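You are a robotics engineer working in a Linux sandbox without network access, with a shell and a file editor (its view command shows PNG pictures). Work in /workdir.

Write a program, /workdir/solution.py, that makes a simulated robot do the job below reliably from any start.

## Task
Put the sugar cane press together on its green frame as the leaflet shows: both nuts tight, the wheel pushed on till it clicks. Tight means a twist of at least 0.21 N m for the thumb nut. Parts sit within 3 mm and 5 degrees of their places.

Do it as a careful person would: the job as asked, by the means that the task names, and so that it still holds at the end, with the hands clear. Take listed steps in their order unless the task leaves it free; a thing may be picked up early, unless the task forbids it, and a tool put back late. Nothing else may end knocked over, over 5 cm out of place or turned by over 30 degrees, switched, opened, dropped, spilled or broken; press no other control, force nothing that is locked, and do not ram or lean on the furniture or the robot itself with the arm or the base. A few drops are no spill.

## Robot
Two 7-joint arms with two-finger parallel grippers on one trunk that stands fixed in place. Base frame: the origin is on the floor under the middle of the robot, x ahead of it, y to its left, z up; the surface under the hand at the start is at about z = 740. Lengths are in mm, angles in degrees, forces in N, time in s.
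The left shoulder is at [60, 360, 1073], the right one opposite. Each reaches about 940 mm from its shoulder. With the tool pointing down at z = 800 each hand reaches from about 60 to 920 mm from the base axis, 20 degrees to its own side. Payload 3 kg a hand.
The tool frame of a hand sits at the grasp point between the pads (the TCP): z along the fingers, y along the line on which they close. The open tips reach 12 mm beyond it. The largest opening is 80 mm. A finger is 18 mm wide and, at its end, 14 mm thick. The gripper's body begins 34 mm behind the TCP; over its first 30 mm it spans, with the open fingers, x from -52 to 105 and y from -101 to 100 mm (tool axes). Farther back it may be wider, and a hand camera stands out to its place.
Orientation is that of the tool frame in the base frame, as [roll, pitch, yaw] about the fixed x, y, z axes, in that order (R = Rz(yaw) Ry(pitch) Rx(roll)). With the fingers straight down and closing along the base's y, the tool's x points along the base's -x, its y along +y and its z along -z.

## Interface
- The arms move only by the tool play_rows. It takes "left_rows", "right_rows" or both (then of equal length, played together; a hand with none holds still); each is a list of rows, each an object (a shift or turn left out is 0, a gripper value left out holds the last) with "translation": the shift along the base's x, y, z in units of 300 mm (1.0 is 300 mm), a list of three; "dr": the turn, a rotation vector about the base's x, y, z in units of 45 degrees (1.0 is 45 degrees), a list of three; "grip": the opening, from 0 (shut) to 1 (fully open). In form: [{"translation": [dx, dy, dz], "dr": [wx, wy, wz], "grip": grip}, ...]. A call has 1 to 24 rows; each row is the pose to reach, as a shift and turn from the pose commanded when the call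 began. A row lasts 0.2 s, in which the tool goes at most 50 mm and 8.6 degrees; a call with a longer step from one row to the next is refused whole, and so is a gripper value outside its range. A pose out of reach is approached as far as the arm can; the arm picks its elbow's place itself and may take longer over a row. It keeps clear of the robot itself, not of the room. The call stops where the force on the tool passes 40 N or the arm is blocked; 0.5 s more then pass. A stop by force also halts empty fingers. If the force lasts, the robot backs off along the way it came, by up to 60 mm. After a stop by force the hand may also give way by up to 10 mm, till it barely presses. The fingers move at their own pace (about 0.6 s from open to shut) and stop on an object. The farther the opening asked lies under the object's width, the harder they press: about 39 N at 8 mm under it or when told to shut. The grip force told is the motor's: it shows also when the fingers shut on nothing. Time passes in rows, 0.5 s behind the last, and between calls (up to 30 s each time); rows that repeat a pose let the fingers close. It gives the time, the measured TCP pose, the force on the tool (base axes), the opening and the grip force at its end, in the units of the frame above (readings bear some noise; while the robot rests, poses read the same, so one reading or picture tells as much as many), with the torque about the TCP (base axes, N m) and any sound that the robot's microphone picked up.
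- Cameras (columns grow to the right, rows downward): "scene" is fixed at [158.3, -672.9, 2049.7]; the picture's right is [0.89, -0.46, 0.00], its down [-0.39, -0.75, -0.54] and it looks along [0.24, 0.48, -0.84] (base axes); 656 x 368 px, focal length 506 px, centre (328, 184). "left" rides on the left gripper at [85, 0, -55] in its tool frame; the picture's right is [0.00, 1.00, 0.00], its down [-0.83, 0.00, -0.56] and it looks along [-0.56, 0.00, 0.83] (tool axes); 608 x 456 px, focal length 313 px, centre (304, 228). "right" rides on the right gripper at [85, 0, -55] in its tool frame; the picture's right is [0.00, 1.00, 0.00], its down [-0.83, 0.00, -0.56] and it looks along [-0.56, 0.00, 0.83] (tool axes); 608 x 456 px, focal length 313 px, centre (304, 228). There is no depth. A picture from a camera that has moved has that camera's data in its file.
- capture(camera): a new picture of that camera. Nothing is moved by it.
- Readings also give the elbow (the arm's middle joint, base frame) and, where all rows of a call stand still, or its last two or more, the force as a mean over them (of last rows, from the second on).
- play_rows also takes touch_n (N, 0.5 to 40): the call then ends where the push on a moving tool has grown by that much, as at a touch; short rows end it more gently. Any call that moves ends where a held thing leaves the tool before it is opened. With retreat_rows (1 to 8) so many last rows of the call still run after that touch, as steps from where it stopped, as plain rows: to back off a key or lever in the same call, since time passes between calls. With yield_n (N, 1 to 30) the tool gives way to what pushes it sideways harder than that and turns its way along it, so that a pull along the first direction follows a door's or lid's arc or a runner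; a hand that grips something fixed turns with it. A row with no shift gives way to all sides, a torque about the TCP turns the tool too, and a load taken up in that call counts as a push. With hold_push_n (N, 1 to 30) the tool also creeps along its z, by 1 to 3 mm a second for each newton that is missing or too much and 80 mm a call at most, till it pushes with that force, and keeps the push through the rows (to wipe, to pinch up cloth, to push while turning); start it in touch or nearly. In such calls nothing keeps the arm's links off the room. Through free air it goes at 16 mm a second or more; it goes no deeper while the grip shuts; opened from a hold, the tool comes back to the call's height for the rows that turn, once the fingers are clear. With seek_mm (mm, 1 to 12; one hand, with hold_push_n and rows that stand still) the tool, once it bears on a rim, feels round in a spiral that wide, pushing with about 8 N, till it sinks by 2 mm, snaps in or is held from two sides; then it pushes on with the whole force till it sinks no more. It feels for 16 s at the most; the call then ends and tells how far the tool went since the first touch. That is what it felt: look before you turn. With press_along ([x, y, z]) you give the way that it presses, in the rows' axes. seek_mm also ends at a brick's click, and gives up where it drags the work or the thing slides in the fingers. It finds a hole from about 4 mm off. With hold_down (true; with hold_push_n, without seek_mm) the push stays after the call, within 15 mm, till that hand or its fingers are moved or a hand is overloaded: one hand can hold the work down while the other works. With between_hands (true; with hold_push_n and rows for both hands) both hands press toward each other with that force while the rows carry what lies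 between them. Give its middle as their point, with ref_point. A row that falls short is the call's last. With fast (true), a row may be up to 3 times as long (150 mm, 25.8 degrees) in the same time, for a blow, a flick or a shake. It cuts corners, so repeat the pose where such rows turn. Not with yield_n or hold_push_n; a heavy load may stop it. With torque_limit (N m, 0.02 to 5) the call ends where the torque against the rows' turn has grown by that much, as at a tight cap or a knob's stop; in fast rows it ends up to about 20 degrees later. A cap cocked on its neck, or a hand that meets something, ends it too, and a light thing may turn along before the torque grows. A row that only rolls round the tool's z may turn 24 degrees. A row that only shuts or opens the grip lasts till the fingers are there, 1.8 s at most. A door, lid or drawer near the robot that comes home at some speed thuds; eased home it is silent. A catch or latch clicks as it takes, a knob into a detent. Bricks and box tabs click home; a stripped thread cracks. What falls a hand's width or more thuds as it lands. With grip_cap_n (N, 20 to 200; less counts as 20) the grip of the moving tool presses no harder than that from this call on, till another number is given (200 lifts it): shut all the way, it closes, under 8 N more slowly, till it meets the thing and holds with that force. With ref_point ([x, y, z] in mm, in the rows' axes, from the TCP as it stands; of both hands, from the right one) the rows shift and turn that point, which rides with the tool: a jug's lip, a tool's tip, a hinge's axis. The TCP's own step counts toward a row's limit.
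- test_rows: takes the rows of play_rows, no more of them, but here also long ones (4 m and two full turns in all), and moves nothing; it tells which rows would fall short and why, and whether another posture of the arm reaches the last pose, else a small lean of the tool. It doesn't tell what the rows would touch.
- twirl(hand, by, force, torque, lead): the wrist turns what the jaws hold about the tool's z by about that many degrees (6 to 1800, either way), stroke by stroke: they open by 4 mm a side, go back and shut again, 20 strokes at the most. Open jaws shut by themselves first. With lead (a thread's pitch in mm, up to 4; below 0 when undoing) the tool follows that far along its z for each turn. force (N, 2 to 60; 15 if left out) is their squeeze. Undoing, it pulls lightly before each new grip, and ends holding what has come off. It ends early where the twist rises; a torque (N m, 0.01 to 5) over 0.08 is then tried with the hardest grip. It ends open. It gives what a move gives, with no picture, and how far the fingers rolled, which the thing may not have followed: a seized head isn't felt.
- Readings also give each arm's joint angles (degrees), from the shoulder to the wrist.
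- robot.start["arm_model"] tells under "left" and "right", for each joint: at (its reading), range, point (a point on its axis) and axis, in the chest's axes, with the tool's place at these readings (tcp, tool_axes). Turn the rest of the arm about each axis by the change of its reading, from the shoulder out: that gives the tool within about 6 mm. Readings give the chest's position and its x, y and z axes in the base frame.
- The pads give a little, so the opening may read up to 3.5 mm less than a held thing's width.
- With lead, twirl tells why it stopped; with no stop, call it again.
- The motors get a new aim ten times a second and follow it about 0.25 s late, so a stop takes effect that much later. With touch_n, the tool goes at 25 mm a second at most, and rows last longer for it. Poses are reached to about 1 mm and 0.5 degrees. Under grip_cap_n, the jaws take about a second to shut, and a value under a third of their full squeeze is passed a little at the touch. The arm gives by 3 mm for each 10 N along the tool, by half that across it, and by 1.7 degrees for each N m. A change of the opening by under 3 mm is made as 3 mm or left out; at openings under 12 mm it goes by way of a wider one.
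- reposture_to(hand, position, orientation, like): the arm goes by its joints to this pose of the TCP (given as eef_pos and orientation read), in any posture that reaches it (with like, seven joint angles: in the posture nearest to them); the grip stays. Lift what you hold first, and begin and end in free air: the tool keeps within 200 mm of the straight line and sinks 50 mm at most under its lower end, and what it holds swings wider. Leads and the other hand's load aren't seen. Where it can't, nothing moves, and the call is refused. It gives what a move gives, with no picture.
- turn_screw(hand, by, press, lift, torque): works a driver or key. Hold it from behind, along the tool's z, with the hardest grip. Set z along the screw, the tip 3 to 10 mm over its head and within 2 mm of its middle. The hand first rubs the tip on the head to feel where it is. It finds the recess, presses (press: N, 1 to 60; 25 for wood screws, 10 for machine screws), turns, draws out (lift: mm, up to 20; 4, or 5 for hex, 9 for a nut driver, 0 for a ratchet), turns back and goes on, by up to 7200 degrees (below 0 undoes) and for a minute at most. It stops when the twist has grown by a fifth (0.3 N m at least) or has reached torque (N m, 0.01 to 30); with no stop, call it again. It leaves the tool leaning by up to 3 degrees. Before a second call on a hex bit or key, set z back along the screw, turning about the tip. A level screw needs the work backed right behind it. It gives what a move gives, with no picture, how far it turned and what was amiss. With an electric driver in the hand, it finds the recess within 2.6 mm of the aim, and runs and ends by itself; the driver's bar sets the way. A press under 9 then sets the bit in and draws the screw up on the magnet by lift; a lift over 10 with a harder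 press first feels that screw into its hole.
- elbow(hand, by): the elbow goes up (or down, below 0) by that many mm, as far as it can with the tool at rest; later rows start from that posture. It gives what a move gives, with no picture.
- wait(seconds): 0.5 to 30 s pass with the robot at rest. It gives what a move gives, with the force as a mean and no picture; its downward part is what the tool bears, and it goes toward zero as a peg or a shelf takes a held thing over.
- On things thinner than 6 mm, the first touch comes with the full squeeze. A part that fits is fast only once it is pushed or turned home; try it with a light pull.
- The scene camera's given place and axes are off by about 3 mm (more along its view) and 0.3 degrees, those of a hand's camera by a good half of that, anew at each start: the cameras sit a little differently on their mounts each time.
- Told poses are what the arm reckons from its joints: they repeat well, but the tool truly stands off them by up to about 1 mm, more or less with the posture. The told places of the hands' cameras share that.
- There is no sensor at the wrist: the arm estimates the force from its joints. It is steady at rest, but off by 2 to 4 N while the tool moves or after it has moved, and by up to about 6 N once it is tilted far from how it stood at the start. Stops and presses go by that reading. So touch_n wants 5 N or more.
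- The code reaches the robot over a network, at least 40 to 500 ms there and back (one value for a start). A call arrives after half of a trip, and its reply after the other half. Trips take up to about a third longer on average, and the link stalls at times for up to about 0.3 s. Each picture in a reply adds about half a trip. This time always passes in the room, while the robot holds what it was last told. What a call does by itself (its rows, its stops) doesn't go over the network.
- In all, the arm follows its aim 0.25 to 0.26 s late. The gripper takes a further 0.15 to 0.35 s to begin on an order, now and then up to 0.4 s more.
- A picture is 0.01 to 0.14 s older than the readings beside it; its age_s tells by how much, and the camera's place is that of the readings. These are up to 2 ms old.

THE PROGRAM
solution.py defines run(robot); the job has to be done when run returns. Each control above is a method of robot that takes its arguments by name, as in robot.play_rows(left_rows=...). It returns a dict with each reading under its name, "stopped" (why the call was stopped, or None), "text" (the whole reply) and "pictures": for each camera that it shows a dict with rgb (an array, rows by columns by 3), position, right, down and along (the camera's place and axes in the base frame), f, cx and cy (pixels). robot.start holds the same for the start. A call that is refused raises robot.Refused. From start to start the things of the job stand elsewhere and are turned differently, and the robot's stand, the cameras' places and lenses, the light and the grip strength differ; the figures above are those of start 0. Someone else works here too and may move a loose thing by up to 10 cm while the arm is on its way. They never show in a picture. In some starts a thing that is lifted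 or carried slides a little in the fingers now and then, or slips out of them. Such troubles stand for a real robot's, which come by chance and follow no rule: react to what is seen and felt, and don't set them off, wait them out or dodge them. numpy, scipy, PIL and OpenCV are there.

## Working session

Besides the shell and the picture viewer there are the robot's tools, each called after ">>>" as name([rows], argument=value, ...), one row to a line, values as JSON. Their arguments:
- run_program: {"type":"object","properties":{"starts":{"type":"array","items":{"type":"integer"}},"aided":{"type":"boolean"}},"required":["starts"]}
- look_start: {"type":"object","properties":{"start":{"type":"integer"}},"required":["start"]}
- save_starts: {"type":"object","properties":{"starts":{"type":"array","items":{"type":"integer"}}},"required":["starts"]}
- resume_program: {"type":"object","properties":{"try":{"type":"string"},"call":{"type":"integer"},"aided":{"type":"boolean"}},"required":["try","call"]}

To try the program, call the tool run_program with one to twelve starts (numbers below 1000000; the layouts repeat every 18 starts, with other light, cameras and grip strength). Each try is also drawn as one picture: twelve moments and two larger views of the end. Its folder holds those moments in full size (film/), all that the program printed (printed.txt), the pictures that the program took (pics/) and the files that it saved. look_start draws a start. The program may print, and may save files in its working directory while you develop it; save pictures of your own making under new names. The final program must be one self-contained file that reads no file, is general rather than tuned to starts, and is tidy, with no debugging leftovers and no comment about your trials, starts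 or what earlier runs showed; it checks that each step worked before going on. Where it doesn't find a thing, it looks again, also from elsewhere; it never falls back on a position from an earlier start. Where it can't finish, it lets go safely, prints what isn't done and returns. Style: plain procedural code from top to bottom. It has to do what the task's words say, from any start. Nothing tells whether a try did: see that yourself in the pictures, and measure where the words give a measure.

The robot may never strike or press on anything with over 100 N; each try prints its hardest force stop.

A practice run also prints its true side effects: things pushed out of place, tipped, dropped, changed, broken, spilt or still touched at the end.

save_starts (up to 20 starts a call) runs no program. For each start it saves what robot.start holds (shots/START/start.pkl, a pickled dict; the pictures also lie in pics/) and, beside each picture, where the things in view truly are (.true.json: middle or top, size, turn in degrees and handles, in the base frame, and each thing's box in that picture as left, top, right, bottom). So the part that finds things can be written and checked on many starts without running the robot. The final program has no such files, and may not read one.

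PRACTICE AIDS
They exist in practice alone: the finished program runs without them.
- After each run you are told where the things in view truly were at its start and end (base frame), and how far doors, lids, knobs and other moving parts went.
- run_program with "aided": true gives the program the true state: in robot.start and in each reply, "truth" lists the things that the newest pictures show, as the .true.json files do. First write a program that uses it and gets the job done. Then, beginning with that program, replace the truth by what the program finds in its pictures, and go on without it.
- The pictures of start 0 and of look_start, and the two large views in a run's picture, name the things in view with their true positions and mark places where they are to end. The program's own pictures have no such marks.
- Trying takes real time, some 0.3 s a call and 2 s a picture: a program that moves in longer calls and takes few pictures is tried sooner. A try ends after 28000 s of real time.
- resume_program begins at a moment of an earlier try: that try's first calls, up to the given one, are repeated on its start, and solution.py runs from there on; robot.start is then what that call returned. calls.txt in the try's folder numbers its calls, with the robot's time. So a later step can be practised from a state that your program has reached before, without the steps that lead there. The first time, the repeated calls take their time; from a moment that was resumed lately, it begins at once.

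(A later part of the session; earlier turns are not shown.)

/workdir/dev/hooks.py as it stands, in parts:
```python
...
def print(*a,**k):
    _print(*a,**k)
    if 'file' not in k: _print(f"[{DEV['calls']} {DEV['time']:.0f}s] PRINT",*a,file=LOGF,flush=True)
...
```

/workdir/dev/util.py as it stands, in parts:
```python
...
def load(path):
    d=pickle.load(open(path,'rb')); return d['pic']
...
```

View /tmp/a.png

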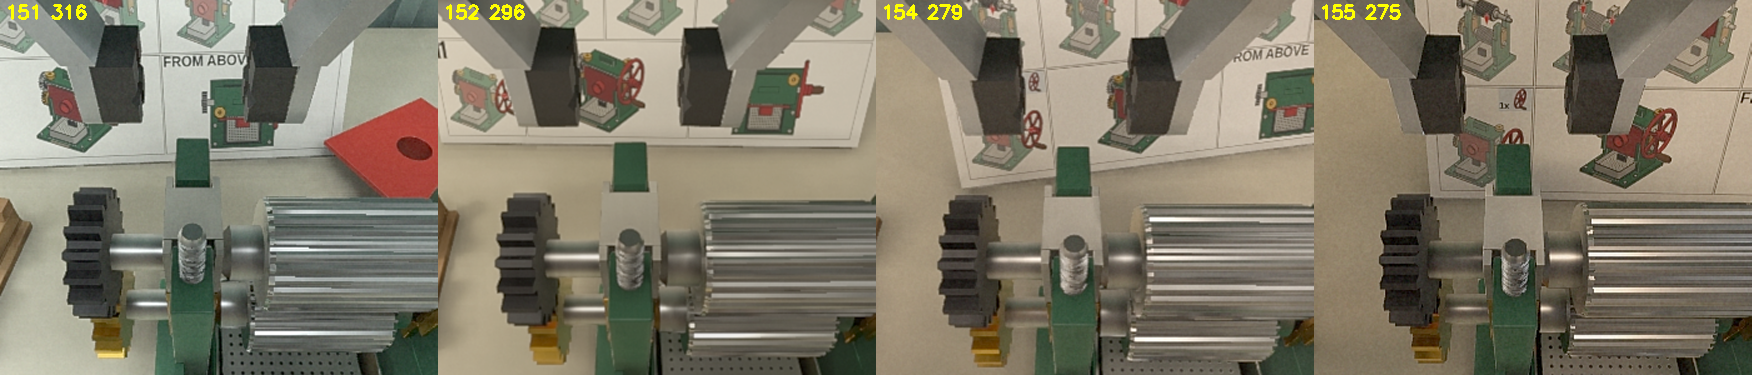

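```bash
cd /workdir && grep -nE "dbg|LOG|EXTRA|truth|open\(|pickle|imwrite|TODO|\btrial|start [0-9]|run [0-9]" solution.py; echo "-- imports"; grep -nE "^(import|from) " solution.py; echo "-- prints"; grep -n "print(" solution.py; echo "-- comments"; grep -nE "^\s*#|  # " solution.py; python - <<'EOF'
import ast,builtins,symtable
src=open('/workdir/solution.py').read(); top=symtable.symtable(src,'s','exec'); defined={s.get_name() for s in top.get_symbols() if s.is_assigned() or s.is_imported() or s.is_namespace()}
def walk(t):
    for s in t.get_symbols():
        if s.is_global() and s.is_referenced() and s.get_name() not in defined and not hasattr(builtins,s.get_name()): print('undefined',t.get_name(),s.get_name())
    for c in t.get_children(): walk(c)
walk(top)
for f in ast.walk(ast.parse(src)):
    if isinstance(f,ast.FunctionDef):
        names=[n for n in ast.walk(f) if isinstance(n,ast.Name)]; loaded={n.id for n in names if isinstance(n.ctx,ast.Load)}
        for n in ({n.id for n in names if isinstance(n.ctx,ast.Store)}|{a.arg for a in f.args.args})-loaded-{'_'}: print('unused',f.name,n)
print('checked')
EOF
```

```text
-- imports
7:import functools
8:import itertools
10:import cv2
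11:import numpy as np
12:from scipy.spatial import ConvexHull, cKDTree
13:from scipy.spatial.transform import Rotation
-- prints
1964:            print(f"Setback: {setback}.")
1976:            print(f"Setback: {setback}.")
1986:        print(f"Setback: {setback}.")
1989:        print(f"Not sure: {doubt}.")
1990:    print("Not done: " + ", ".join(name for name, _ in steps) + "." if steps else "All parts of the press are in their places.")
-- comments
16:# ---------------------------------------------------------------- poses (4 x 4 matrices, mm and degrees)
60:# ---------------------------------------------------------------- shapes: unions of convex solids
153:# ---------------------------------------------------------------- the press and its parts
154:# The frame's axes: the origin is on the table under the middle of the rollers, x points away from the guard's side,
155:# y toward the gears, z up. Each part's axes are the frame's when it is in place, but for the wheel's (z along its hub).
299:# ---------------------------------------------------------------- fitting shapes to pictures
405:# ---------------------------------------------------------------- finding things on the table
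677:# ---------------------------------------------------------------- the arms' kinematics
726:# ---------------------------------------------------------------- the hand, its camera and the room they need
817:# ---------------------------------------------------------------- how the parts are held, and where they go
899:# The leaflet's steps, in its order: the part and its seat in the frame's axes.
908:# ---------------------------------------------------------------- keeping clear of things
1120:# ---------------------------------------------------------------- choosing hands, grips and postures
1377:# ---------------------------------------------------------------- moving the robot
1492:# ---------------------------------------------------------------- looking at the table
1494:# Things that are told from one another by one search, in the order in which they are looked for.
1497:# Sets of views that cover the table: how far ahead of the frame, to its sides and over the table they are taken.
1499:# Lines across the tops of the parts that have much the same outline when they stand on their heads.
1642:# ---------------------------------------------------------------- picking parts up and fitting them
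1873:# ---------------------------------------------------------------- the job
checked
```

>>> run_program(starts=[162,163,164,165,166,167])

```text
start 162: the program ran to its end; ended at 1296 s after 450 calls; force stops 0; side effects: none; picture: runs/037_start162/film.png
truly, at the start (base frame, mm): juice pan middle [415.0, 75.0, 755.0], turned 179.0 degrees; strainer middle [455.0, 485.0, 758.0], turned -139.0 degrees; plain roller middle [631.0, 286.0, 776.0], turned -103.0 degrees; drive roller middle [704.0, 256.0, 776.0], turned -103.0 degrees; bronze bearing middle [684.0, -94.0, 764.0], turned -138.0 degrees; nylon bearing middle [454.0, -73.0, 755.0], turned -153.0 degrees; bronze bearing middle [525.0, 155.0, 764.0], turned 36.0 degrees; nylon bearing middle [610.0, -170.0, 755.0], turned -105.0 degrees; finger guard middle [703.0, 11.0, 753.0], turned -57.0 degrees; top plate middle [407.0, -294.0, 754.0], turned -90.0 degrees; thumb nut middle [413.0, 340.0, 748.0], turned 12.0 degrees; thumb nut middle [510.0, -108.0, 748.0], turned -114.0 degrees; hand wheel middle [567.0, -315.0, 772.0], turned -64.0 degrees; roller rest middle [666.0, 262.0, 759.0], turned -103.0 degrees
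truly, at the end (base frame, mm): juice pan middle [580.0, 40.0, 767.0], turned 90.0 degrees; strainer middle [578.0, 40.0, 774.0], turned 90.0 degrees; plain roller middle [615.0, 57.0, 825.0], turned -180.0 degrees; drive roller middle [615.0, 45.0, 877.0], turned -179.0 degrees; bronze bearing middle [615.0, 104.0, 851.0], turned 90.0 degrees; bronze bearing middle [615.0, -22.0, 851.0], turned -90.0 degrees; nylon bearing middle [615.0, -23.0, 890.0], turned -90.0 degrees; finger guard middle [561.0, 40.0, 852.0], turned 90.0 degrees; top plate middle [615.0, 40.0, 919.0], turned -90.0 degrees; thumb nut middle [641.0, -23.0, 921.0], turned 25.0 degrees; thumb nut middle [589.0, 103.0, 921.0], turned -76.0 degrees; hand wheel middle [617.0, -76.0, 874.0], turned 1.0 degrees
All parts of the press are in their places.

start 163: the program ran to its end; ended at 1391 s after 476 calls; force stops 0; side effects: none; picture: runs/037_start163/film.png
truly, at the start (base frame, mm): juice pan middle [392.0, 219.0, 755.0], turned -15.0 degrees; strainer middle [379.0, 431.0, 758.0], turned 124.0 degrees; plain roller middle [553.0, 274.0, 776.0], turned -91.0 degrees; drive roller middle [631.0, 260.0, 776.0], turned -91.0 degrees; bronze bearing middle [662.0, 45.0, 764.0], turned 91.0 degrees; nylon bearing middle [571.0, -146.0, 755.0], turned 155.0 degrees; bronze bearing middle [317.0, -72.0, 764.0], turned -11.0 degrees; nylon bearing middle [331.0, -146.0, 755.0], turned 97.0 degrees; finger guard middle [677.0, -186.0, 753.0], turned 89.0 degrees; top plate middle [311.0, -362.0, 754.0], turned -97.0 degrees; thumb nut middle [609.0, 96.0, 748.0], turned 175.0 degrees; thumb nut middle [313.0, -17.0, 748.0], turned 77.0 degrees; hand wheel middle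 [468.0, -347.0, 772.0], turned -60.0 degrees; guard stand middle [605.0, -287.0, 754.0], turned -92.0 degrees; roller rest middle [591.0, 257.0, 759.0], turned -91.0 degrees; leaflet middle [817.0, -56.0, 873.0], turned -90.0 degrees
truly, at the end (base frame, mm): juice pan middle [479.0, -9.0, 767.0], turned -90.0 degrees; strainer middle [479.0, -8.0, 774.0], turned 90.0 degrees; plain roller middle [515.0, 7.0, 825.0], turned -180.0 degrees; drive roller middle [515.0, -5.0, 877.0], turned -180.0 degrees; bronze bearing middle [515.0, 54.0, 851.0], turned -90.0 degrees; nylon bearing middle [515.0, -73.0, 890.0], turned 90.0 degrees; bronze bearing middle [515.0, -73.0, 851.0], turned 90.0 degrees; finger guard middle [461.0, -11.0, 852.0], turned -90.0 degrees; top plate middle [516.0, -9.0, 919.0], turned -90.0 degrees; thumb nut middle [489.0, 53.0, 921.0], turned 180.0 degrees; thumb nut middle [541.0, -73.0, 921.0], turned 25.0 degrees; hand wheel middle [516.0, -126.0, 874.0], turned 0.0 degrees
All parts of the press are in their places.

start 164: the program ran to its end; ended at 1268 s after 495 calls; force stops 0; side effects: none; picture: runs/037_start164/film.png
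truly, at the start (base frame, mm): juice pan middle [364.0, 201.0, 755.0], turned -91.0 degrees; strainer middle [386.0, 395.0, 758.0], turned 146.0 degrees; plain roller middle [518.0, 306.0, 776.0], turned -100.0 degrees; drive roller middle [593.0, 279.0, 776.0], turned -100.0 degrees; bronze bearing middle [320.0, 5.0, 764.0], turned 114.0 degrees; nylon bearing middle [317.0, -61.0, 755.0], turned 147.0 degrees; bronze bearing middle [619.0, -266.0, 764.0], turned -65.0 degrees; nylon bearing middle [634.0, -96.0, 755.0], turned 58.0 degrees; finger guard middle [683.0, -321.0, 755.0], turned 48.0 degrees; top plate middle [308.0, -265.0, 754.0], turned -84.0 degrees; thumb nut middle [320.0, 96.0, 748.0], turned 77.0 degrees; thumb nut middle [379.0, 104.0, 748.0], turned -161.0 degrees; hand wheel middle [468.0, -347.0, 772.0], turned -60.0 degrees; leaflet middle [789.0, 57.0, 873.0], turned -93.0 degrees; roller rest middle [554.0, 283.0, 759.0], turned -100.0 degrees
truly, at the end (base frame, mm): juice pan middle [479.0, -10.0, 767.0], turned -90.0 degrees; strainer middle [479.0, -10.0, 774.0], turned 90.0 degrees; plain roller middle [515.0, 7.0, 825.0], turned -180.0 degrees; drive roller middle [516.0, -6.0, 877.0], turned -180.0 degrees; bronze bearing middle [516.0, 53.0, 851.0], turned -90.0 degrees; nylon bearing middle [515.0, -73.0, 890.0], turned 90.0 degrees; bronze bearing middle [515.0, -73.0, 851.0], turned 90.0 degrees; nylon bearing middle [516.0, 53.0, 890.0], turned -90.0 degrees; finger guard middle [462.0, -10.0, 852.0], turned -90.0 degrees; top plate middle [514.0, -11.0, 919.0], turned -90.0 degrees; thumb nut middle [541.0, -73.0, 921.0], turned 89.0 degrees; thumb nut middle [489.0, 53.0, 921.0], turned 155.0 degrees; hand wheel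 middle [516.0, -126.0, 874.0], turned 1.0 degrees
Setback: the nut is not where it was.
All parts of the press are in their places.

start 165: the program ran to its end; ended at 1478 s after 497 calls; force stops 0; side effects: none; picture: runs/037_start165/film.png
truly, at the start (base frame, mm): juice pan middle [506.0, 255.0, 755.0], turned 91.0 degrees; strainer middle [499.0, 438.0, 758.0], turned 153.0 degrees; plain roller middle [659.0, 378.0, 776.0], turned -106.0 degrees; drive roller middle [731.0, 345.0, 776.0], turned -106.0 degrees; bronze bearing middle [795.0, 50.0, 764.0], turned -105.0 degrees; nylon bearing middle [778.0, -21.0, 755.0], turned -166.0 degrees; bronze bearing middle [764.0, -174.0, 764.0], turned 38.0 degrees; nylon bearing middle [752.0, -79.0, 755.0], turned 91.0 degrees; finger guard middle [883.0, -387.0, 753.0], turned 64.0 degrees; top plate middle [470.0, -305.0, 754.0], turned -91.0 degrees; thumb nut middle [510.0, 126.0, 748.0], turned -172.0 degrees; thumb nut middle [713.0, 157.0, 748.0], turned -7.0 degrees; hand wheel middle [630.0, -208.0, 772.0], turned -77.0 degrees; roller rest middle [692.0, 352.0, 759.0], turned -106.0 degrees
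truly, at the end (base frame, mm): juice pan middle [629.0, 41.0, 767.0], turned 90.0 degrees; strainer middle [630.0, 40.0, 774.0], turned 90.0 degrees; plain roller middle [665.0, 56.0, 825.0], turned -180.0 degrees; drive roller middle [666.0, 45.0, 877.0], turned 1.0 degrees; bronze bearing middle [665.0, -23.0, 851.0], turned -90.0 degrees; nylon bearing middle [665.0, 104.0, 890.0], turned 90.0 degrees; bronze bearing middle [665.0, 104.0, 851.0], turned -90.0 degrees; nylon bearing middle [665.0, -23.0, 890.0], turned -90.0 degrees; finger guard middle [611.0, 40.0, 852.0], turned -90.0 degrees; top plate middle [665.0, 40.0, 919.0], turned -90.0 degrees; thumb nut middle [691.0, -23.0, 921.0], turned 138.0 degrees; thumb nut middle [639.0, 103.0, 921.0], turned -19.0 degrees; hand wheel middle [666.0, -76.0, 874.0], turned 1.0 degrees
Setback: the pan is not where it was.
All parts of the press are in their places.

start 166: the program ran to its end; ended at 1222 s after 491 calls; force stops 0; side effects: none; picture: runs/037_start166/film.png
truly, at the start (base frame, mm): juice pan middle [412.0, 177.0, 755.0], turned -97.0 degrees; strainer middle [421.0, 394.0, 758.0], turned 100.0 degrees; plain roller middle [581.0, 295.0, 776.0], turned -84.0 degrees; drive roller middle [659.0, 289.0, 776.0], turned -84.0 degrees; bronze bearing middle [585.0, -245.0, 764.0], turned -86.0 degrees; nylon bearing middle [367.0, -109.0, 755.0], turned -82.0 degrees; bronze bearing middle [429.0, -216.0, 764.0], turned -4.0 degrees; nylon bearing middle [381.0, 46.0, 755.0], turned 9.0 degrees; finger guard middle [660.0, -240.0, 753.0], turned -88.0 degrees; top plate middle [363.0, -359.0, 754.0], turned -87.0 degrees; thumb nut middle [363.0, -18.0, 748.0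], turned 168.0 degrees; thumb nut middle [593.0, 141.0, 748.0], turned -115.0 degrees; hand wheel middle [511.0, -385.0, 772.0], turned -72.0 degrees; roller rest middle [621.0, 283.0, 759.0], turned -84.0 degrees; leaflet middle [854.0, -61.0, 873.0], turned -85.0 degrees
truly, at the end (base frame, mm): juice pan middle [530.0, -10.0, 767.0], turned -90.0 degrees; strainer middle [529.0, -9.0, 774.0], turned 90.0 degrees; plain roller middle [565.0, 7.0, 825.0], turned -180.0 degrees; drive roller middle [566.0, -6.0, 877.0], turned -180.0 degrees; bronze bearing middle [565.0, 54.0, 851.0], turned -90.0 degrees; nylon bearing middle [565.0, -73.0, 890.0], turned -90.0 degrees; bronze bearing middle [565.0, -73.0, 851.0], turned 90.0 degrees; finger guard middle [510.0, -10.0, 852.0], turned 90.0 degrees; top plate middle [565.0, -9.0, 919.0], turned -90.0 degrees; thumb nut middle [539.0, 53.0, 921.0], turned -113.0 degrees; thumb nut middle [591.0, -73.0, 921.0], turned -59.0 degrees; hand wheel middle [566.0, -126.0, 874.0], turned 1.0 degrees
Setback: the strainer is out of the fingers.
Setback: the top plate is out of the fingers.
All parts of the press are in their places.

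start 167: the program ran to its end; ended at 1317 s after 507 calls; force stops 1, the hardest at 148 N; side effects: none; picture: runs/037_start167/film.png
truly, at the start (base frame, mm): juice pan middle [420.0, 91.0, 755.0], turned 80.0 degrees; strainer middle [393.0, 272.0, 758.0], turned -120.0 degrees; plain roller middle [551.0, 170.0, 776.0], turned -85.0 degrees; drive roller middle [630.0, 164.0, 776.0], turned -85.0 degrees; bronze bearing middle [633.0, -302.0, 764.0], turned -149.0 degrees; nylon bearing middle [329.0, -67.0, 755.0], turned -133.0 degrees; bronze bearing middle [547.0, -282.0, 764.0], turned 90.0 degrees; nylon bearing middle [349.0, -174.0, 755.0], turned 92.0 degrees; finger guard middle [789.0, -504.0, 753.0], turned 73.0 degrees; top plate middle [315.0, -411.0, 754.0], turned -96.0 degrees; thumb nut middle [312.0, -9.0, 748.0], turned -50.0 degrees; thumb nut middle [318.0, -293.0, 748.0], turned 3.0 degrees; hand wheel middle [473.0, -451.0, 772.0], turned -48.0 degrees
truly, at the end (base frame, mm): juice pan middle [479.0, -110.0, 767.0], turned 90.0 degrees; strainer middle [478.0, -110.0, 774.0], turned -90.0 degrees; plain roller middle [515.0, -93.0, 825.0], turned 180.0 degrees; drive roller middle [515.0, -106.0, 877.0], turned 1.0 degrees; bronze bearing middle [515.0, -174.0, 851.0], turned -89.0 degrees; nylon bearing middle [515.0, -47.0, 890.0], turned -90.0 degrees; bronze bearing middle [515.0, -47.0, 851.0], turned 90.0 degrees; nylon bearing middle [515.0, -173.0, 890.0], turned 90.0 degrees; finger guard middle [461.0, -109.0, 852.0], turned -90.0 degrees; top plate middle [515.0, -110.0, 919.0], turned 90.0 degrees; thumb nut middle [489.0, -47.0, 921.0], turned -136.0 degrees; thumb nut middle [541.0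, -173.0, 921.0], turned 58.0 degrees; hand wheel middle [516.0, -226.0, 874.0], turned 1.0 degrees
Setback: the nylon bearing is out of the fingers.
Setback: the top plate is out of the fingers.
Setback: the arm was stopped: stopped (left hand): the force on the tool passed its limit at 148 N (the readings are from after the stop); the commanded pose is now the measured one.
All parts of the press are in their places.
```

```bash
cd /workdir; python - <<'EOF'
import glob,json,numpy as np,os
R='runs/037_start167/'
calls=[l.split() for l in open(R+'calls.txt')]
fs=sorted([f for f in glob.glob(R+'pics/*.json') if not os.path.basename(f).startswith('000')])
caps=[int(c[0]) for c in calls if c[-1]=='capture']
print(len(fs),len(caps))
info={}
for k,f in zip(caps,fs):
    d=json.load(open(f)); along,down=(np.array(d[k]) for k in ('along','down'))
    ax=-.56*along-.83*down; az=.83*along-.56*down
    info[k]=f"{os.path.basename(f)[:-5]} tcp {(np.array(d['position'])-85*ax+55*az).round()} z {az.round(2)}"
for c in calls:
    if 285<int(c[0])<420: print(c[0],c[1],c[3][:4],info.get(int(c[0]),''),end='\n' if int(c[0]) in info else '| ')
EOF
```

```text
119 119
286 609.2 capt 325_right tcp [ 357. -174.  801.] z [-0.25 -0.01 -0.97]
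287 613.4 repo | 288 614.4 repo | 289 615.3 repo | 290 616.5 repo | 291 617.6 repo | 292 618.9 repo | 293 620.8 repo | 294 620.9 capt 334_right tcp [ 524. -173.  977.] z [-0.25 -0.   -0.97]
295 625.1 play | 296 625.2 capt 336_right tcp [ 523. -172.  979.] z [-0.25 -0.   -0.97]
297 628.8 play | 298 630.9 play | 299 631.0 capt 339_right tcp [ 524. -173.  948.] z [-0.25 -0.   -0.97]
300 635.0 play | 301 638.0 play | 302 639.2 play | 303 640.4 play | 304 640.5 capt 344_right tcp [ 536. -173.  960.] z [-0.26 -0.   -0.97]
305 653.0 play | 306 654.5 repo | 307 656.5 repo | 308 656.6 capt 349_right tcp [ 784. -543.  876.] z [-0. -0. -1.]
309 661.2 play | 310 661.3 capt 351_right tcp [ 780. -541.  799.] z [-0. -0. -1.]
311 663.8 play | 312 665.5 play | 313 667.1 play | 314 667.2 capt 355_right tcp [ 779. -542.  803.] z [-0. -0. -1.]
315 669.8 play | 316 671.6 repo | 317 673.5 repo | 318 675.4 repo | 319 677.0 repo | 320 678.0 repo | 321 679.4 repo | 322 680.7 repo | 323 681.9 repo | 324 682.0 capt 365_right tcp [ 496. -430.  869.] z [-0.    0.71 -0.7 ]
325 688.1 repo | 326 688.3 capt 368_right tcp [ 497. -430.  869.] z [-0.    0.71 -0.7 ]
327 690.4 capt 369_left tcp [ 457. -316.  975.] z [-0.01 -0.71 -0.71]
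328 694.4 play | 329 697.1 play | 330 698.5 play | 331 699.7 play | 332 701.3 play | 333 701.4 capt 375_left tcp [ 456. -394.  895.] z [-0.   -0.69 -0.72]
334 705.7 repo | 335 708.3 repo | 336 709.9 repo | 337 711.3 repo | 338 712.6 repo | 339 714.4 repo | 340 715.9 repo | 341 716.9 repo | 342 718.1 repo | 343 719.0 repo | 344 719.2 capt 386_left tcp [ 457. -109.  976.] z [ 0.   -0.01 -1.  ]
345 721.7 play | 346 721.8 capt 388_left tcp [ 457. -109.  978.] z [-0.  0. -1.]
347 724.7 play | 348 726.2 play | 349 726.3 capt 392_left tcp [ 471. -108.  970.] z [-0.  0. -1.]
350 728.8 play | 351 730.2 play | 352 731.6 play | 353 732.8 play | 354 734.7 play | 355 737.5 play | 356 738.7 play | 357 740.0 play | 358 740.1 capt 401_left tcp [ 472. -109.  956.] z [-0.    0.01 -1.  ]
359 742.0 play | 360 744.7 repo | 361 746.4 repo | 362 746.5 capt 405_left tcp [ 321. -383.  870.] z [-0.03 -0.26 -0.97]
363 751.2 play | 364 751.4 capt 407_left tcp [ 316. -401.  794.] z [-0.03 -0.26 -0.97]
365 753.9 play | 366 754.9 play | 367 756.5 play | 368 758.5 repo | 369 759.8 play | 370 762.4 play | 371 766.2 repo | 372 768.0 repo | 373 769.2 play | 374 769.3 capt 418_right tcp [ 355. -411.  977.] z [-0.56  0.   -0.83]
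375 773.0 repo | 376 773.0 capt 420_right tcp [ 315. -227.  892.] z [ 0.   -0.44 -0.9 ]
377 779.7 repo | 378 779.8 capt 422_right tcp [ 316. -551.  935.] z [-0.    0.19 -0.98]
379 794.9 play | 380 799.3 repo | 381 799.4 capt 425_right tcp [ 315. -412.  813.] z [ 0.   -0.01 -1.  ]
382 801.1 play | 383 801.2 capt 427_right tcp [ 314. -411.  796.] z [-0.   -0.01 -1.  ]
384 803.8 play | 385 805.0 play | 386 806.7 play | 387 806.8 capt 432_right tcp [ 315. -411.  798.] z [-0. -0. -1.]
388 820.1 repo | 389 822.1 repo | 390 825.1 repo | 391 826.9 repo | 392 827.0 capt 439_right tcp [ 516. -110.  965.] z [-0.  0. -1.]
393 830.0 play | 394 831.0 play | 395 831.1 capt 442_right tcp [ 516. -111.  956.] z [-0.  0. -1.]
396 834.1 play | 397 836.8 play | 398 838.4 play | 399 839.6 play | 400 839.7 capt 447_right tcp [ 516. -109.  976.] z [ 0.  0. -1.]
401 843.8 play | 402 846.4 repo | 403 848.0 repo | 404 848.1 capt 451_right tcp [312.  -6. 864.] z [-0.01  0.   -1.  ]
405 852.6 play | 406 852.8 capt 454_right tcp [314.  -9. 789.] z [-0.01  0.   -1.  ]
407 855.3 play | 408 857.0 play | 409 858.6 play | 410 858.7 capt 458_right tcp [313. -10. 790.] z [-0.01  0.   -1.  ]
411 862.5 repo | 412 864.2 repo | 413 865.8 repo | 414 866.9 repo | 415 867.9 repo | 416 868.8 repo | 417 868.9 capt 465_right tcp [489. -47. 957.] z [-0.    0.01 -1.  ]
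418 871.3 play | 419 871.4 capt 467_right tcp [490. -45. 957.] z [ 0.  0. -1.]
```

View /workdir/runs/037_start167/film.png

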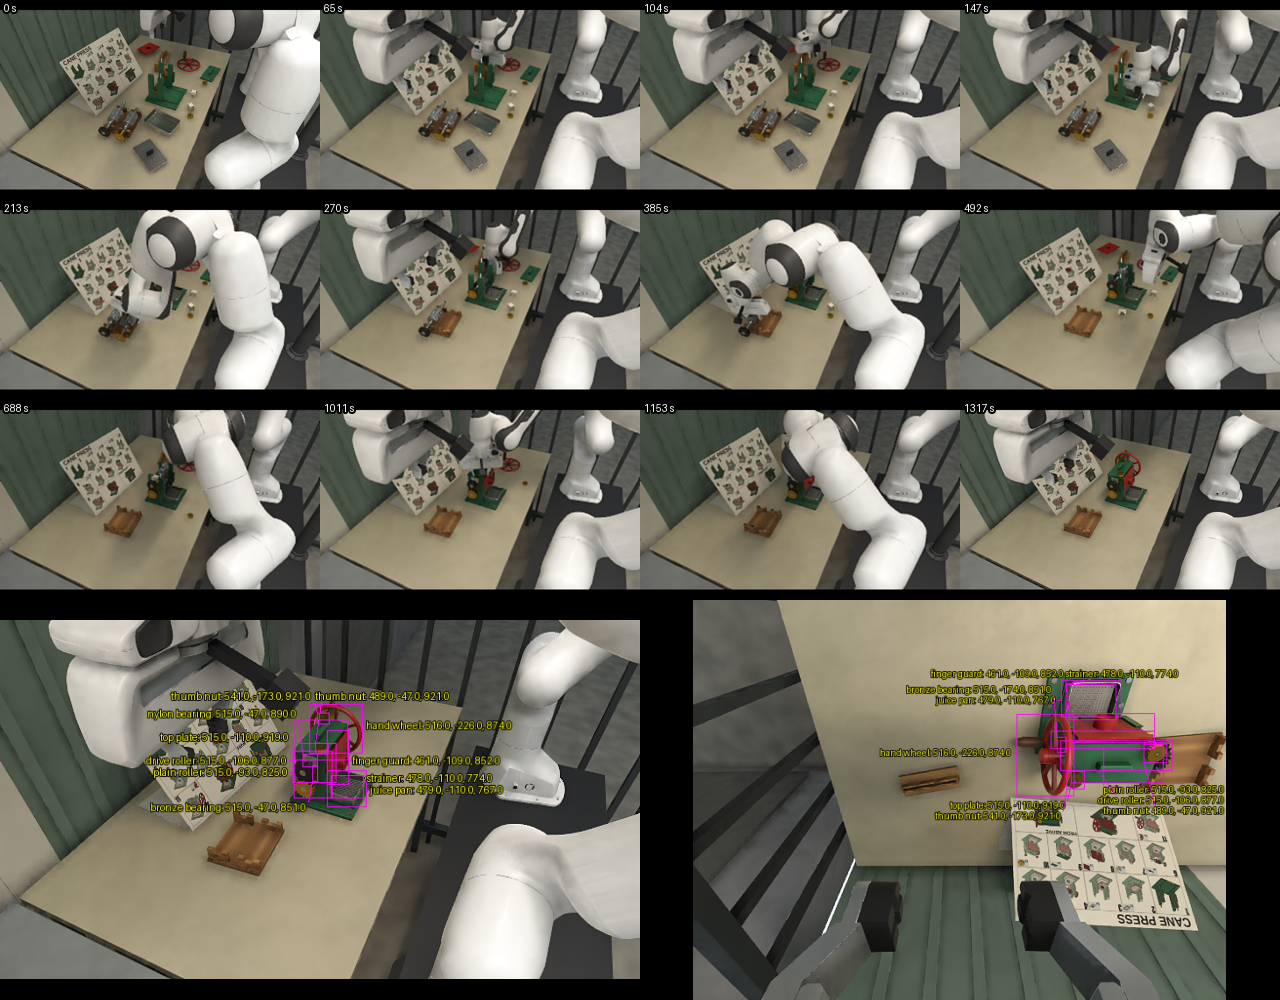

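```bash
cd /workdir && cat src/40_arm.py src/42_hand.py && cat > solution.py <<'EOF'
from PIL import Image
def run(robot):
    print(robot.start["text"][:1800])
    for camera in ("scene", "left", "right"):
        Image.fromarray(robot.capture(camera=camera)["pictures"][camera]["rgb"]).save(f"after_{camera}.png")
EOF
```

```text
# ---------------------------------------------------------------- the arms' kinematics

def read_arm(start, hand):
    """The arm's joints in the base frame, at the readings of the start."""
    model, chest = start["arm_model"][hand], shift(*start["chest position"])
    chest[:3, :3] = np.transpose(start["chest axes"])
    tool = shift(*model["tcp"])
    tool[:3, :3] = Rotation.from_matrix(np.transpose(model["tool_axes"])).as_matrix()
    low, high = np.transpose(model["range"])
    return dict(hand=hand, side=1 if hand == "left" else -1, at=np.array(model["at"]), low=low, high=high, points=apply(chest, model["point"]),
                axes=unit(np.array(model["axis"]) @ chest[:3, :3].T), tool=chest @ tool)


def arm_chain(arm, postures):
    """For each posture (a row of seven angles): the joints' points, the joints' axes and the tool's pose."""
    moved = np.tile(np.eye(4), (len(postures), 1, 1))
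    points, axes = np.empty((2, len(postures), 7, 3))
    for j, (point, axis) in enumerate(zip(arm["points"], arm["axes"])):
        points[:, j], axes[:, j] = moved[:, :3, :3] @ point + moved[:, :3, 3], moved[:, :3, :3] @ axis
        angle, spin = np.radians(postures[:, j] - arm["at"][j])[:, None, None], np.zeros((4, 4))
        spin[:3, :3] = np.cross(np.eye(3), axis)
        spin[:3, 3] = np.cross(point, axis)
        moved = moved @ (np.eye(4) + np.sin(angle) * spin + (1 - np.cos(angle)) * spin @ spin)
    return points, axes, moved @ arm["tool"]


def strain(arm, postures):
    """How awkward the postures are (near the joints' ends, elbow swung out), and its slope per degree."""
    half = (arm["high"] - arm["low"]) / 2
    out, swing = (postures - arm["low"]) / half - 1, np.array([0.3, 0, 1, 0, 0.15, 0, 0]) / 90 ** 2
    return (2 * out ** 8 + swing * postures ** 2).sum(1), 16 * out ** 7 / half + 2 * swing * postures


def solve_arm(arm, targets, postures, rounds=30, relax=300.0):
    """From these postures on, finds postures that reach the targets. Gives them, and which of them do reach."""
    for k in range(rounds + 1):
        points, axes, tools = arm_chain(arm, postures)
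        twist = Rotation.from_matrix(targets[:, :3, :3] @ tools[:, :3, :3].transpose(0, 2, 1)).as_rotvec()
        miss = np.c_[targets[:, :3, 3] - tools[:, :3, 3], 200 * twist]
        if k == rounds:
            return postures, np.linalg.norm(miss, axis=1) < 1.5
        rates = np.radians(np.concatenate([np.cross(axes, tools[:, None, :3, 3] - points), 200 * axes], axis=2))
        ease = (-relax * (k < rounds - 4) * strain(arm, postures)[1]).clip(-8, 8)
        rest = miss - np.einsum("nji,nj->ni", rates, ease)
        step = ease + (rates @ np.linalg.solve(rates.transpose(0, 2, 1) @ rates + 0.02 * np.eye(6), rest[..., None]))[..., 0]
        step /= np.maximum(1, np.abs(step).max(1, keepdims=True) / 25)
        postures = (postures + step).clip(arm["low"] + 3, arm["high"] - 3)


# ---------------------------------------------------------------- the hand, its camera and the room they need

HANDS = ("left", "right")
DOWN = np.diag([-1.0, 1, -1, 1])
MOUNT = shift(85.2, 0, -54.5) @ turn(-26.81, -26.81, 87.08)


def block(xs, ys, zs):
    """A box as its pose and half sizes."""
    return shift(*np.mean([xs, ys, zs], axis=1)), np.abs(np.diff([xs, ys, zs]).ravel()) / 2


def finger_blocks(opening):
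    layers = [((-9.2, 9.2), 0, 14.4, (-4, 12.3)), ((-10, 10), 1, 21, (-12, -4)), ((-10.5, 10.5), 1, 28, (-34, -12))]
    return [block(xs, (s * (opening / 2 + inner), s * (opening / 2 + outer)), zs) for xs, inner, outer, zs in layers for s in BOTH]


@functools.lru_cache(200)
def hand_blocks(opening):
    """The hand as boxes in the tool's axes: fingers, body, plug, wrist, its bulge and cable, the camera's stalk, the camera."""
    return finger_blocks(opening) + [
        block((-22, 22), (-103, 103), (-105, -34)), block((-52.5, -20), (-17, 17), (-79, -42)),
        block((-44, 44), (-44, 44), (-190, -100)), block((-32, 32), (-95, 95), (-148, -105)),
        (shift(55, 0, -81) @ turn(y=-20), np.array([34, 6, 6])), (shift(93, 0, -66) @ turn(y=-34), np.array([15, 17, 15]))]


def part_blocks(model, pose):
    """Boxes that enclose a part with this pose."""
    bounds = [(points.min(0), points.max(0)) for points in (model["pieces"] if len(model["pieces"]) < 9 else [model["corners"]])]
    return [(pose @ shift(*(low + high) / 2), (high - low) / 2) for low, high in bounds]


def block_corners(blocks):
    return [apply(pose, box(BOTH, BOTH, BOTH) * half) for pose, half in blocks]


def block_gaps(blocks, poses, points, most):
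    """For each pose of the blocks, the gap between them and the nearest of the points (up to a most)."""
    backs, halves = np.array([inverse(pose) for pose, _ in blocks]), np.array([half for _, half in blocks])
    corners, gaps = np.vstack(block_corners(blocks)), []
    low, high = corners.min(0) - most, corners.max(0) + most
    for pose in poses:
        x, y, z = near = inverse(pose)[:3, :3] @ points.T + inverse(pose)[:3, 3:]
        near = near[:, (z < high[2]) & (z > low[2]) & (x > low[0]) & (x < high[0]) & (y > low[1]) & (y < high[1])]
        beyond = np.abs(backs[:, :3, :3] @ near + backs[:, :3, 3:]) - halves[..., None]
        gaps.append(beyond.max(1).min(initial=most))
    return np.array(gaps)


def arm_balls(arm, postures):
    """Balls that enclose the arm down to the wrist, for each posture: their centres and radii."""
    points, axes, tools = arm_chain(arm, postures)
    shoulder, bend, elbow, wrist = (points[:, j] for j in (1, 2, 3, 5))
    back, side = arm["side"] * axes[:, 4], -arm["side"] * axes[:, 5]
    balls = [((shoulder + bend) / 2, 72), (bend, 80), (elbow + 45 * axes[:, 3], 70), (elbow - 45 * axes[:, 3], 70)]
    balls += [(wrist + along * back + across * side, radius)
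              for along, across, radius in ((280, 0, 68), (205, 15, 62), (140, 55, 55), (75, 78, 52), (0, 75, 56), (0, 30, 56), (0, -8, 57))]
    balls += [(tools[:, :3, 3] - behind * tools[:, :3, 2], 54) for behind in (195, 245)]
    return np.stack([centre for centre, _ in balls], axis=1), np.array([radius for _, radius in balls])


def pads_shape():
    """The edges of the finger pads that the hand's own camera sees when the fingers are wide open."""
    lines = [((7.94, 41, 10.59), (7.94, 49, 10.82)), ((7.94, 50.11, 9.75), (7.94, 50.2, -3.25)), ((5.94, 49.15, -4.45), (-8.06, 49.15, -4.45)),
             ((-10.06, 42, -4.18), (-10.06, 48.5, -4.39)), ((-10.06, 40.8, -3.25), (-10.06, 40.8, 1.75))]
    rows = [np.r_[point, unit(ends[1] - ends[0]), 1, 0, 0, 0, 0, -1]
            for s in BOTH for ends in np.array(lines) * (1, s, 1) for point in np.linspace(*ends, 12)]
    return dict(edges=np.array(rows), middle=np.zeros(3), radius=0.0)


def make_view(picture, opening, mount_error):
    """A hand camera's picture, made ready for fitting. The tool's pose comes with it."""
    told = shift(*picture["position"])
    told[:3, :3] = Rotation.from_matrix(np.c_[picture["right"], picture["down"], picture["along"]]).as_matrix()
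    tool = told @ inverse(MOUNT)
    view = dict(tool=tool, pose=tool @ mount_error @ MOUNT, f=picture["f"], centre=np.array([picture["cx"], picture["cy"]]) - 0.5,
                rgb=picture["rgb"], tone=cv2.GaussianBlur((255 * (picture["rgb"] / 255) ** 0.7).astype(np.float32), (0, 0), 0.6))
    view["blind"] = silhouette(view, block_corners(finger_blocks(opening)), tool, 2)
    return view


def find_mount_error(pictures):
    """How far the camera sits off its place on the hand, told from where it sees the open fingers."""
    views = [make_view(picture, 80, np.eye(4)) for picture in pictures]
    views = [dict(view, pose=MOUNT, blind=0 * view["blind"]) for view in views]
    tries = [fit(pads_shape(), shift(*off), views, np.array([5, 5, 5, 0, 0, 0]), (6, 4, 2, 1.5))
             for off in box((-2.5, 0, 2.5), (-2, 0, 2), (-2, 0, 2))]
    pads, share = max(tries, key=lambda entry: entry[1])
    return inverse(pads) if share > 0.5 else np.eye(4)
```

>>> resume_program(try="037_start167", call=368)

```text
start 167: the program ran to its end; ended at 759 s after 3 calls; force stops 1, the hardest at 148 N; side effects: none; picture: runs/038_start167/film.png
truly, at the start (base frame, mm): juice pan middle [420.0, 91.0, 755.0], turned 80.0 degrees; strainer middle [393.0, 272.0, 758.0], turned -120.0 degrees; plain roller middle [551.0, 170.0, 776.0], turned -85.0 degrees; drive roller middle [630.0, 164.0, 776.0], turned -85.0 degrees; bronze bearing middle [633.0, -302.0, 764.0], turned -149.0 degrees; nylon bearing middle [329.0, -67.0, 755.0], turned -133.0 degrees; bronze bearing middle [547.0, -282.0, 764.0], turned 90.0 degrees; nylon bearing middle [349.0, -174.0, 755.0], turned 92.0 degrees; finger guard middle [789.0, -504.0, 753.0], turned 73.0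 degrees; top plate middle [315.0, -411.0, 754.0], turned -96.0 degrees; thumb nut middle [312.0, -9.0, 748.0], turned -50.0 degrees; thumb nut middle [318.0, -293.0, 748.0], turned 3.0 degrees; hand wheel middle [473.0, -451.0, 772.0], turned -48.0 degrees
truly, at the end (base frame, mm): juice pan middle [479.0, -110.0, 767.0], turned 90.0 degrees; strainer middle [478.0, -110.0, 774.0], turned -90.0 degrees; plain roller middle [515.0, -93.0, 825.0], turned 180.0 degrees; drive roller middle [515.0, -108.0, 877.0], turned -103.0 degrees; bronze bearing middle [515.0, -174.0, 851.0], turned -89.0 degrees; nylon bearing middle [515.0, -47.0, 890.0], turned -89.0 degrees; bronze bearing middle [515.0, -48.0, 851.0], turned 90.0 degrees; nylon bearing middle [515.0, -173.0, 890.0], turned 90.0 degrees; finger guard middle [461.0, -109.0, 852.0], turned -90.0 degrees; top plate middle [314.0, -412.0, 754.0], turned -96.0 degrees; thumb nut middle [312.0, -9.0, 748.0], turned -50.0 degrees; thumb nut middle [318.0, -293.0, 748.0], turned 3.0 degrees; hand wheel middle [473.0, -451.0, 772.0], turned -48.0 degrees; guard stand middle [647.0, -453.0, 754.0], turned -79.0 degrees; leaflet middle [813.0, -44.0, 873.0], turned -96.0 degrees; roller rest middle [591.0, 158.0, 759.0], turned -85.0 degrees
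time_s: 758.5
left_eef_pos: [466.4, -189.6, 889.2]
left_orientation: [179.8, -22.7, 54.2]
left_force: [-7.5, -7.7, -3.8]
left_wrist_torque: [0.12, -0.22, -0.14]
left_gripper_width: 0.0
left_grasp_force: 25.9
left_joint angles: [52.8, 40.8, 7.3, 85.4, -28.3, 66.1, -52.8]
left_elbow: [214.1, 139.9, 1259.0]
right_eef_pos: [380.0, -381.4, 1300.3]
right_orientation: [180.0, 0.0, -179.9]
right_force: [-1.3, 0.3, 0.7]
right_wrist_torque: [0.15, 0.11, 0.1]
right_gripper_width: 66.6
right_grasp_force: 0.0
right_joint angles: [-1.5, -39.2, -1.4, 120.8, -0.9, 98.3, -2.7]
right_elbow: [-75.0, -357.8, 1370.0]
chest position: [-0.1, -0.1, 1073.0]
chest axes: [[1.0, 0.0002, 0.0001], [-0.0002, 1.0, 0.0003], [-0.0001, -0.0003, 1.0]]
stops so far: 1, the hardest at 148 N
stopped (left hand): the force on the tool passed its limit at 148 N (the readings are from after the stop); the commanded pose is now the measured one
```

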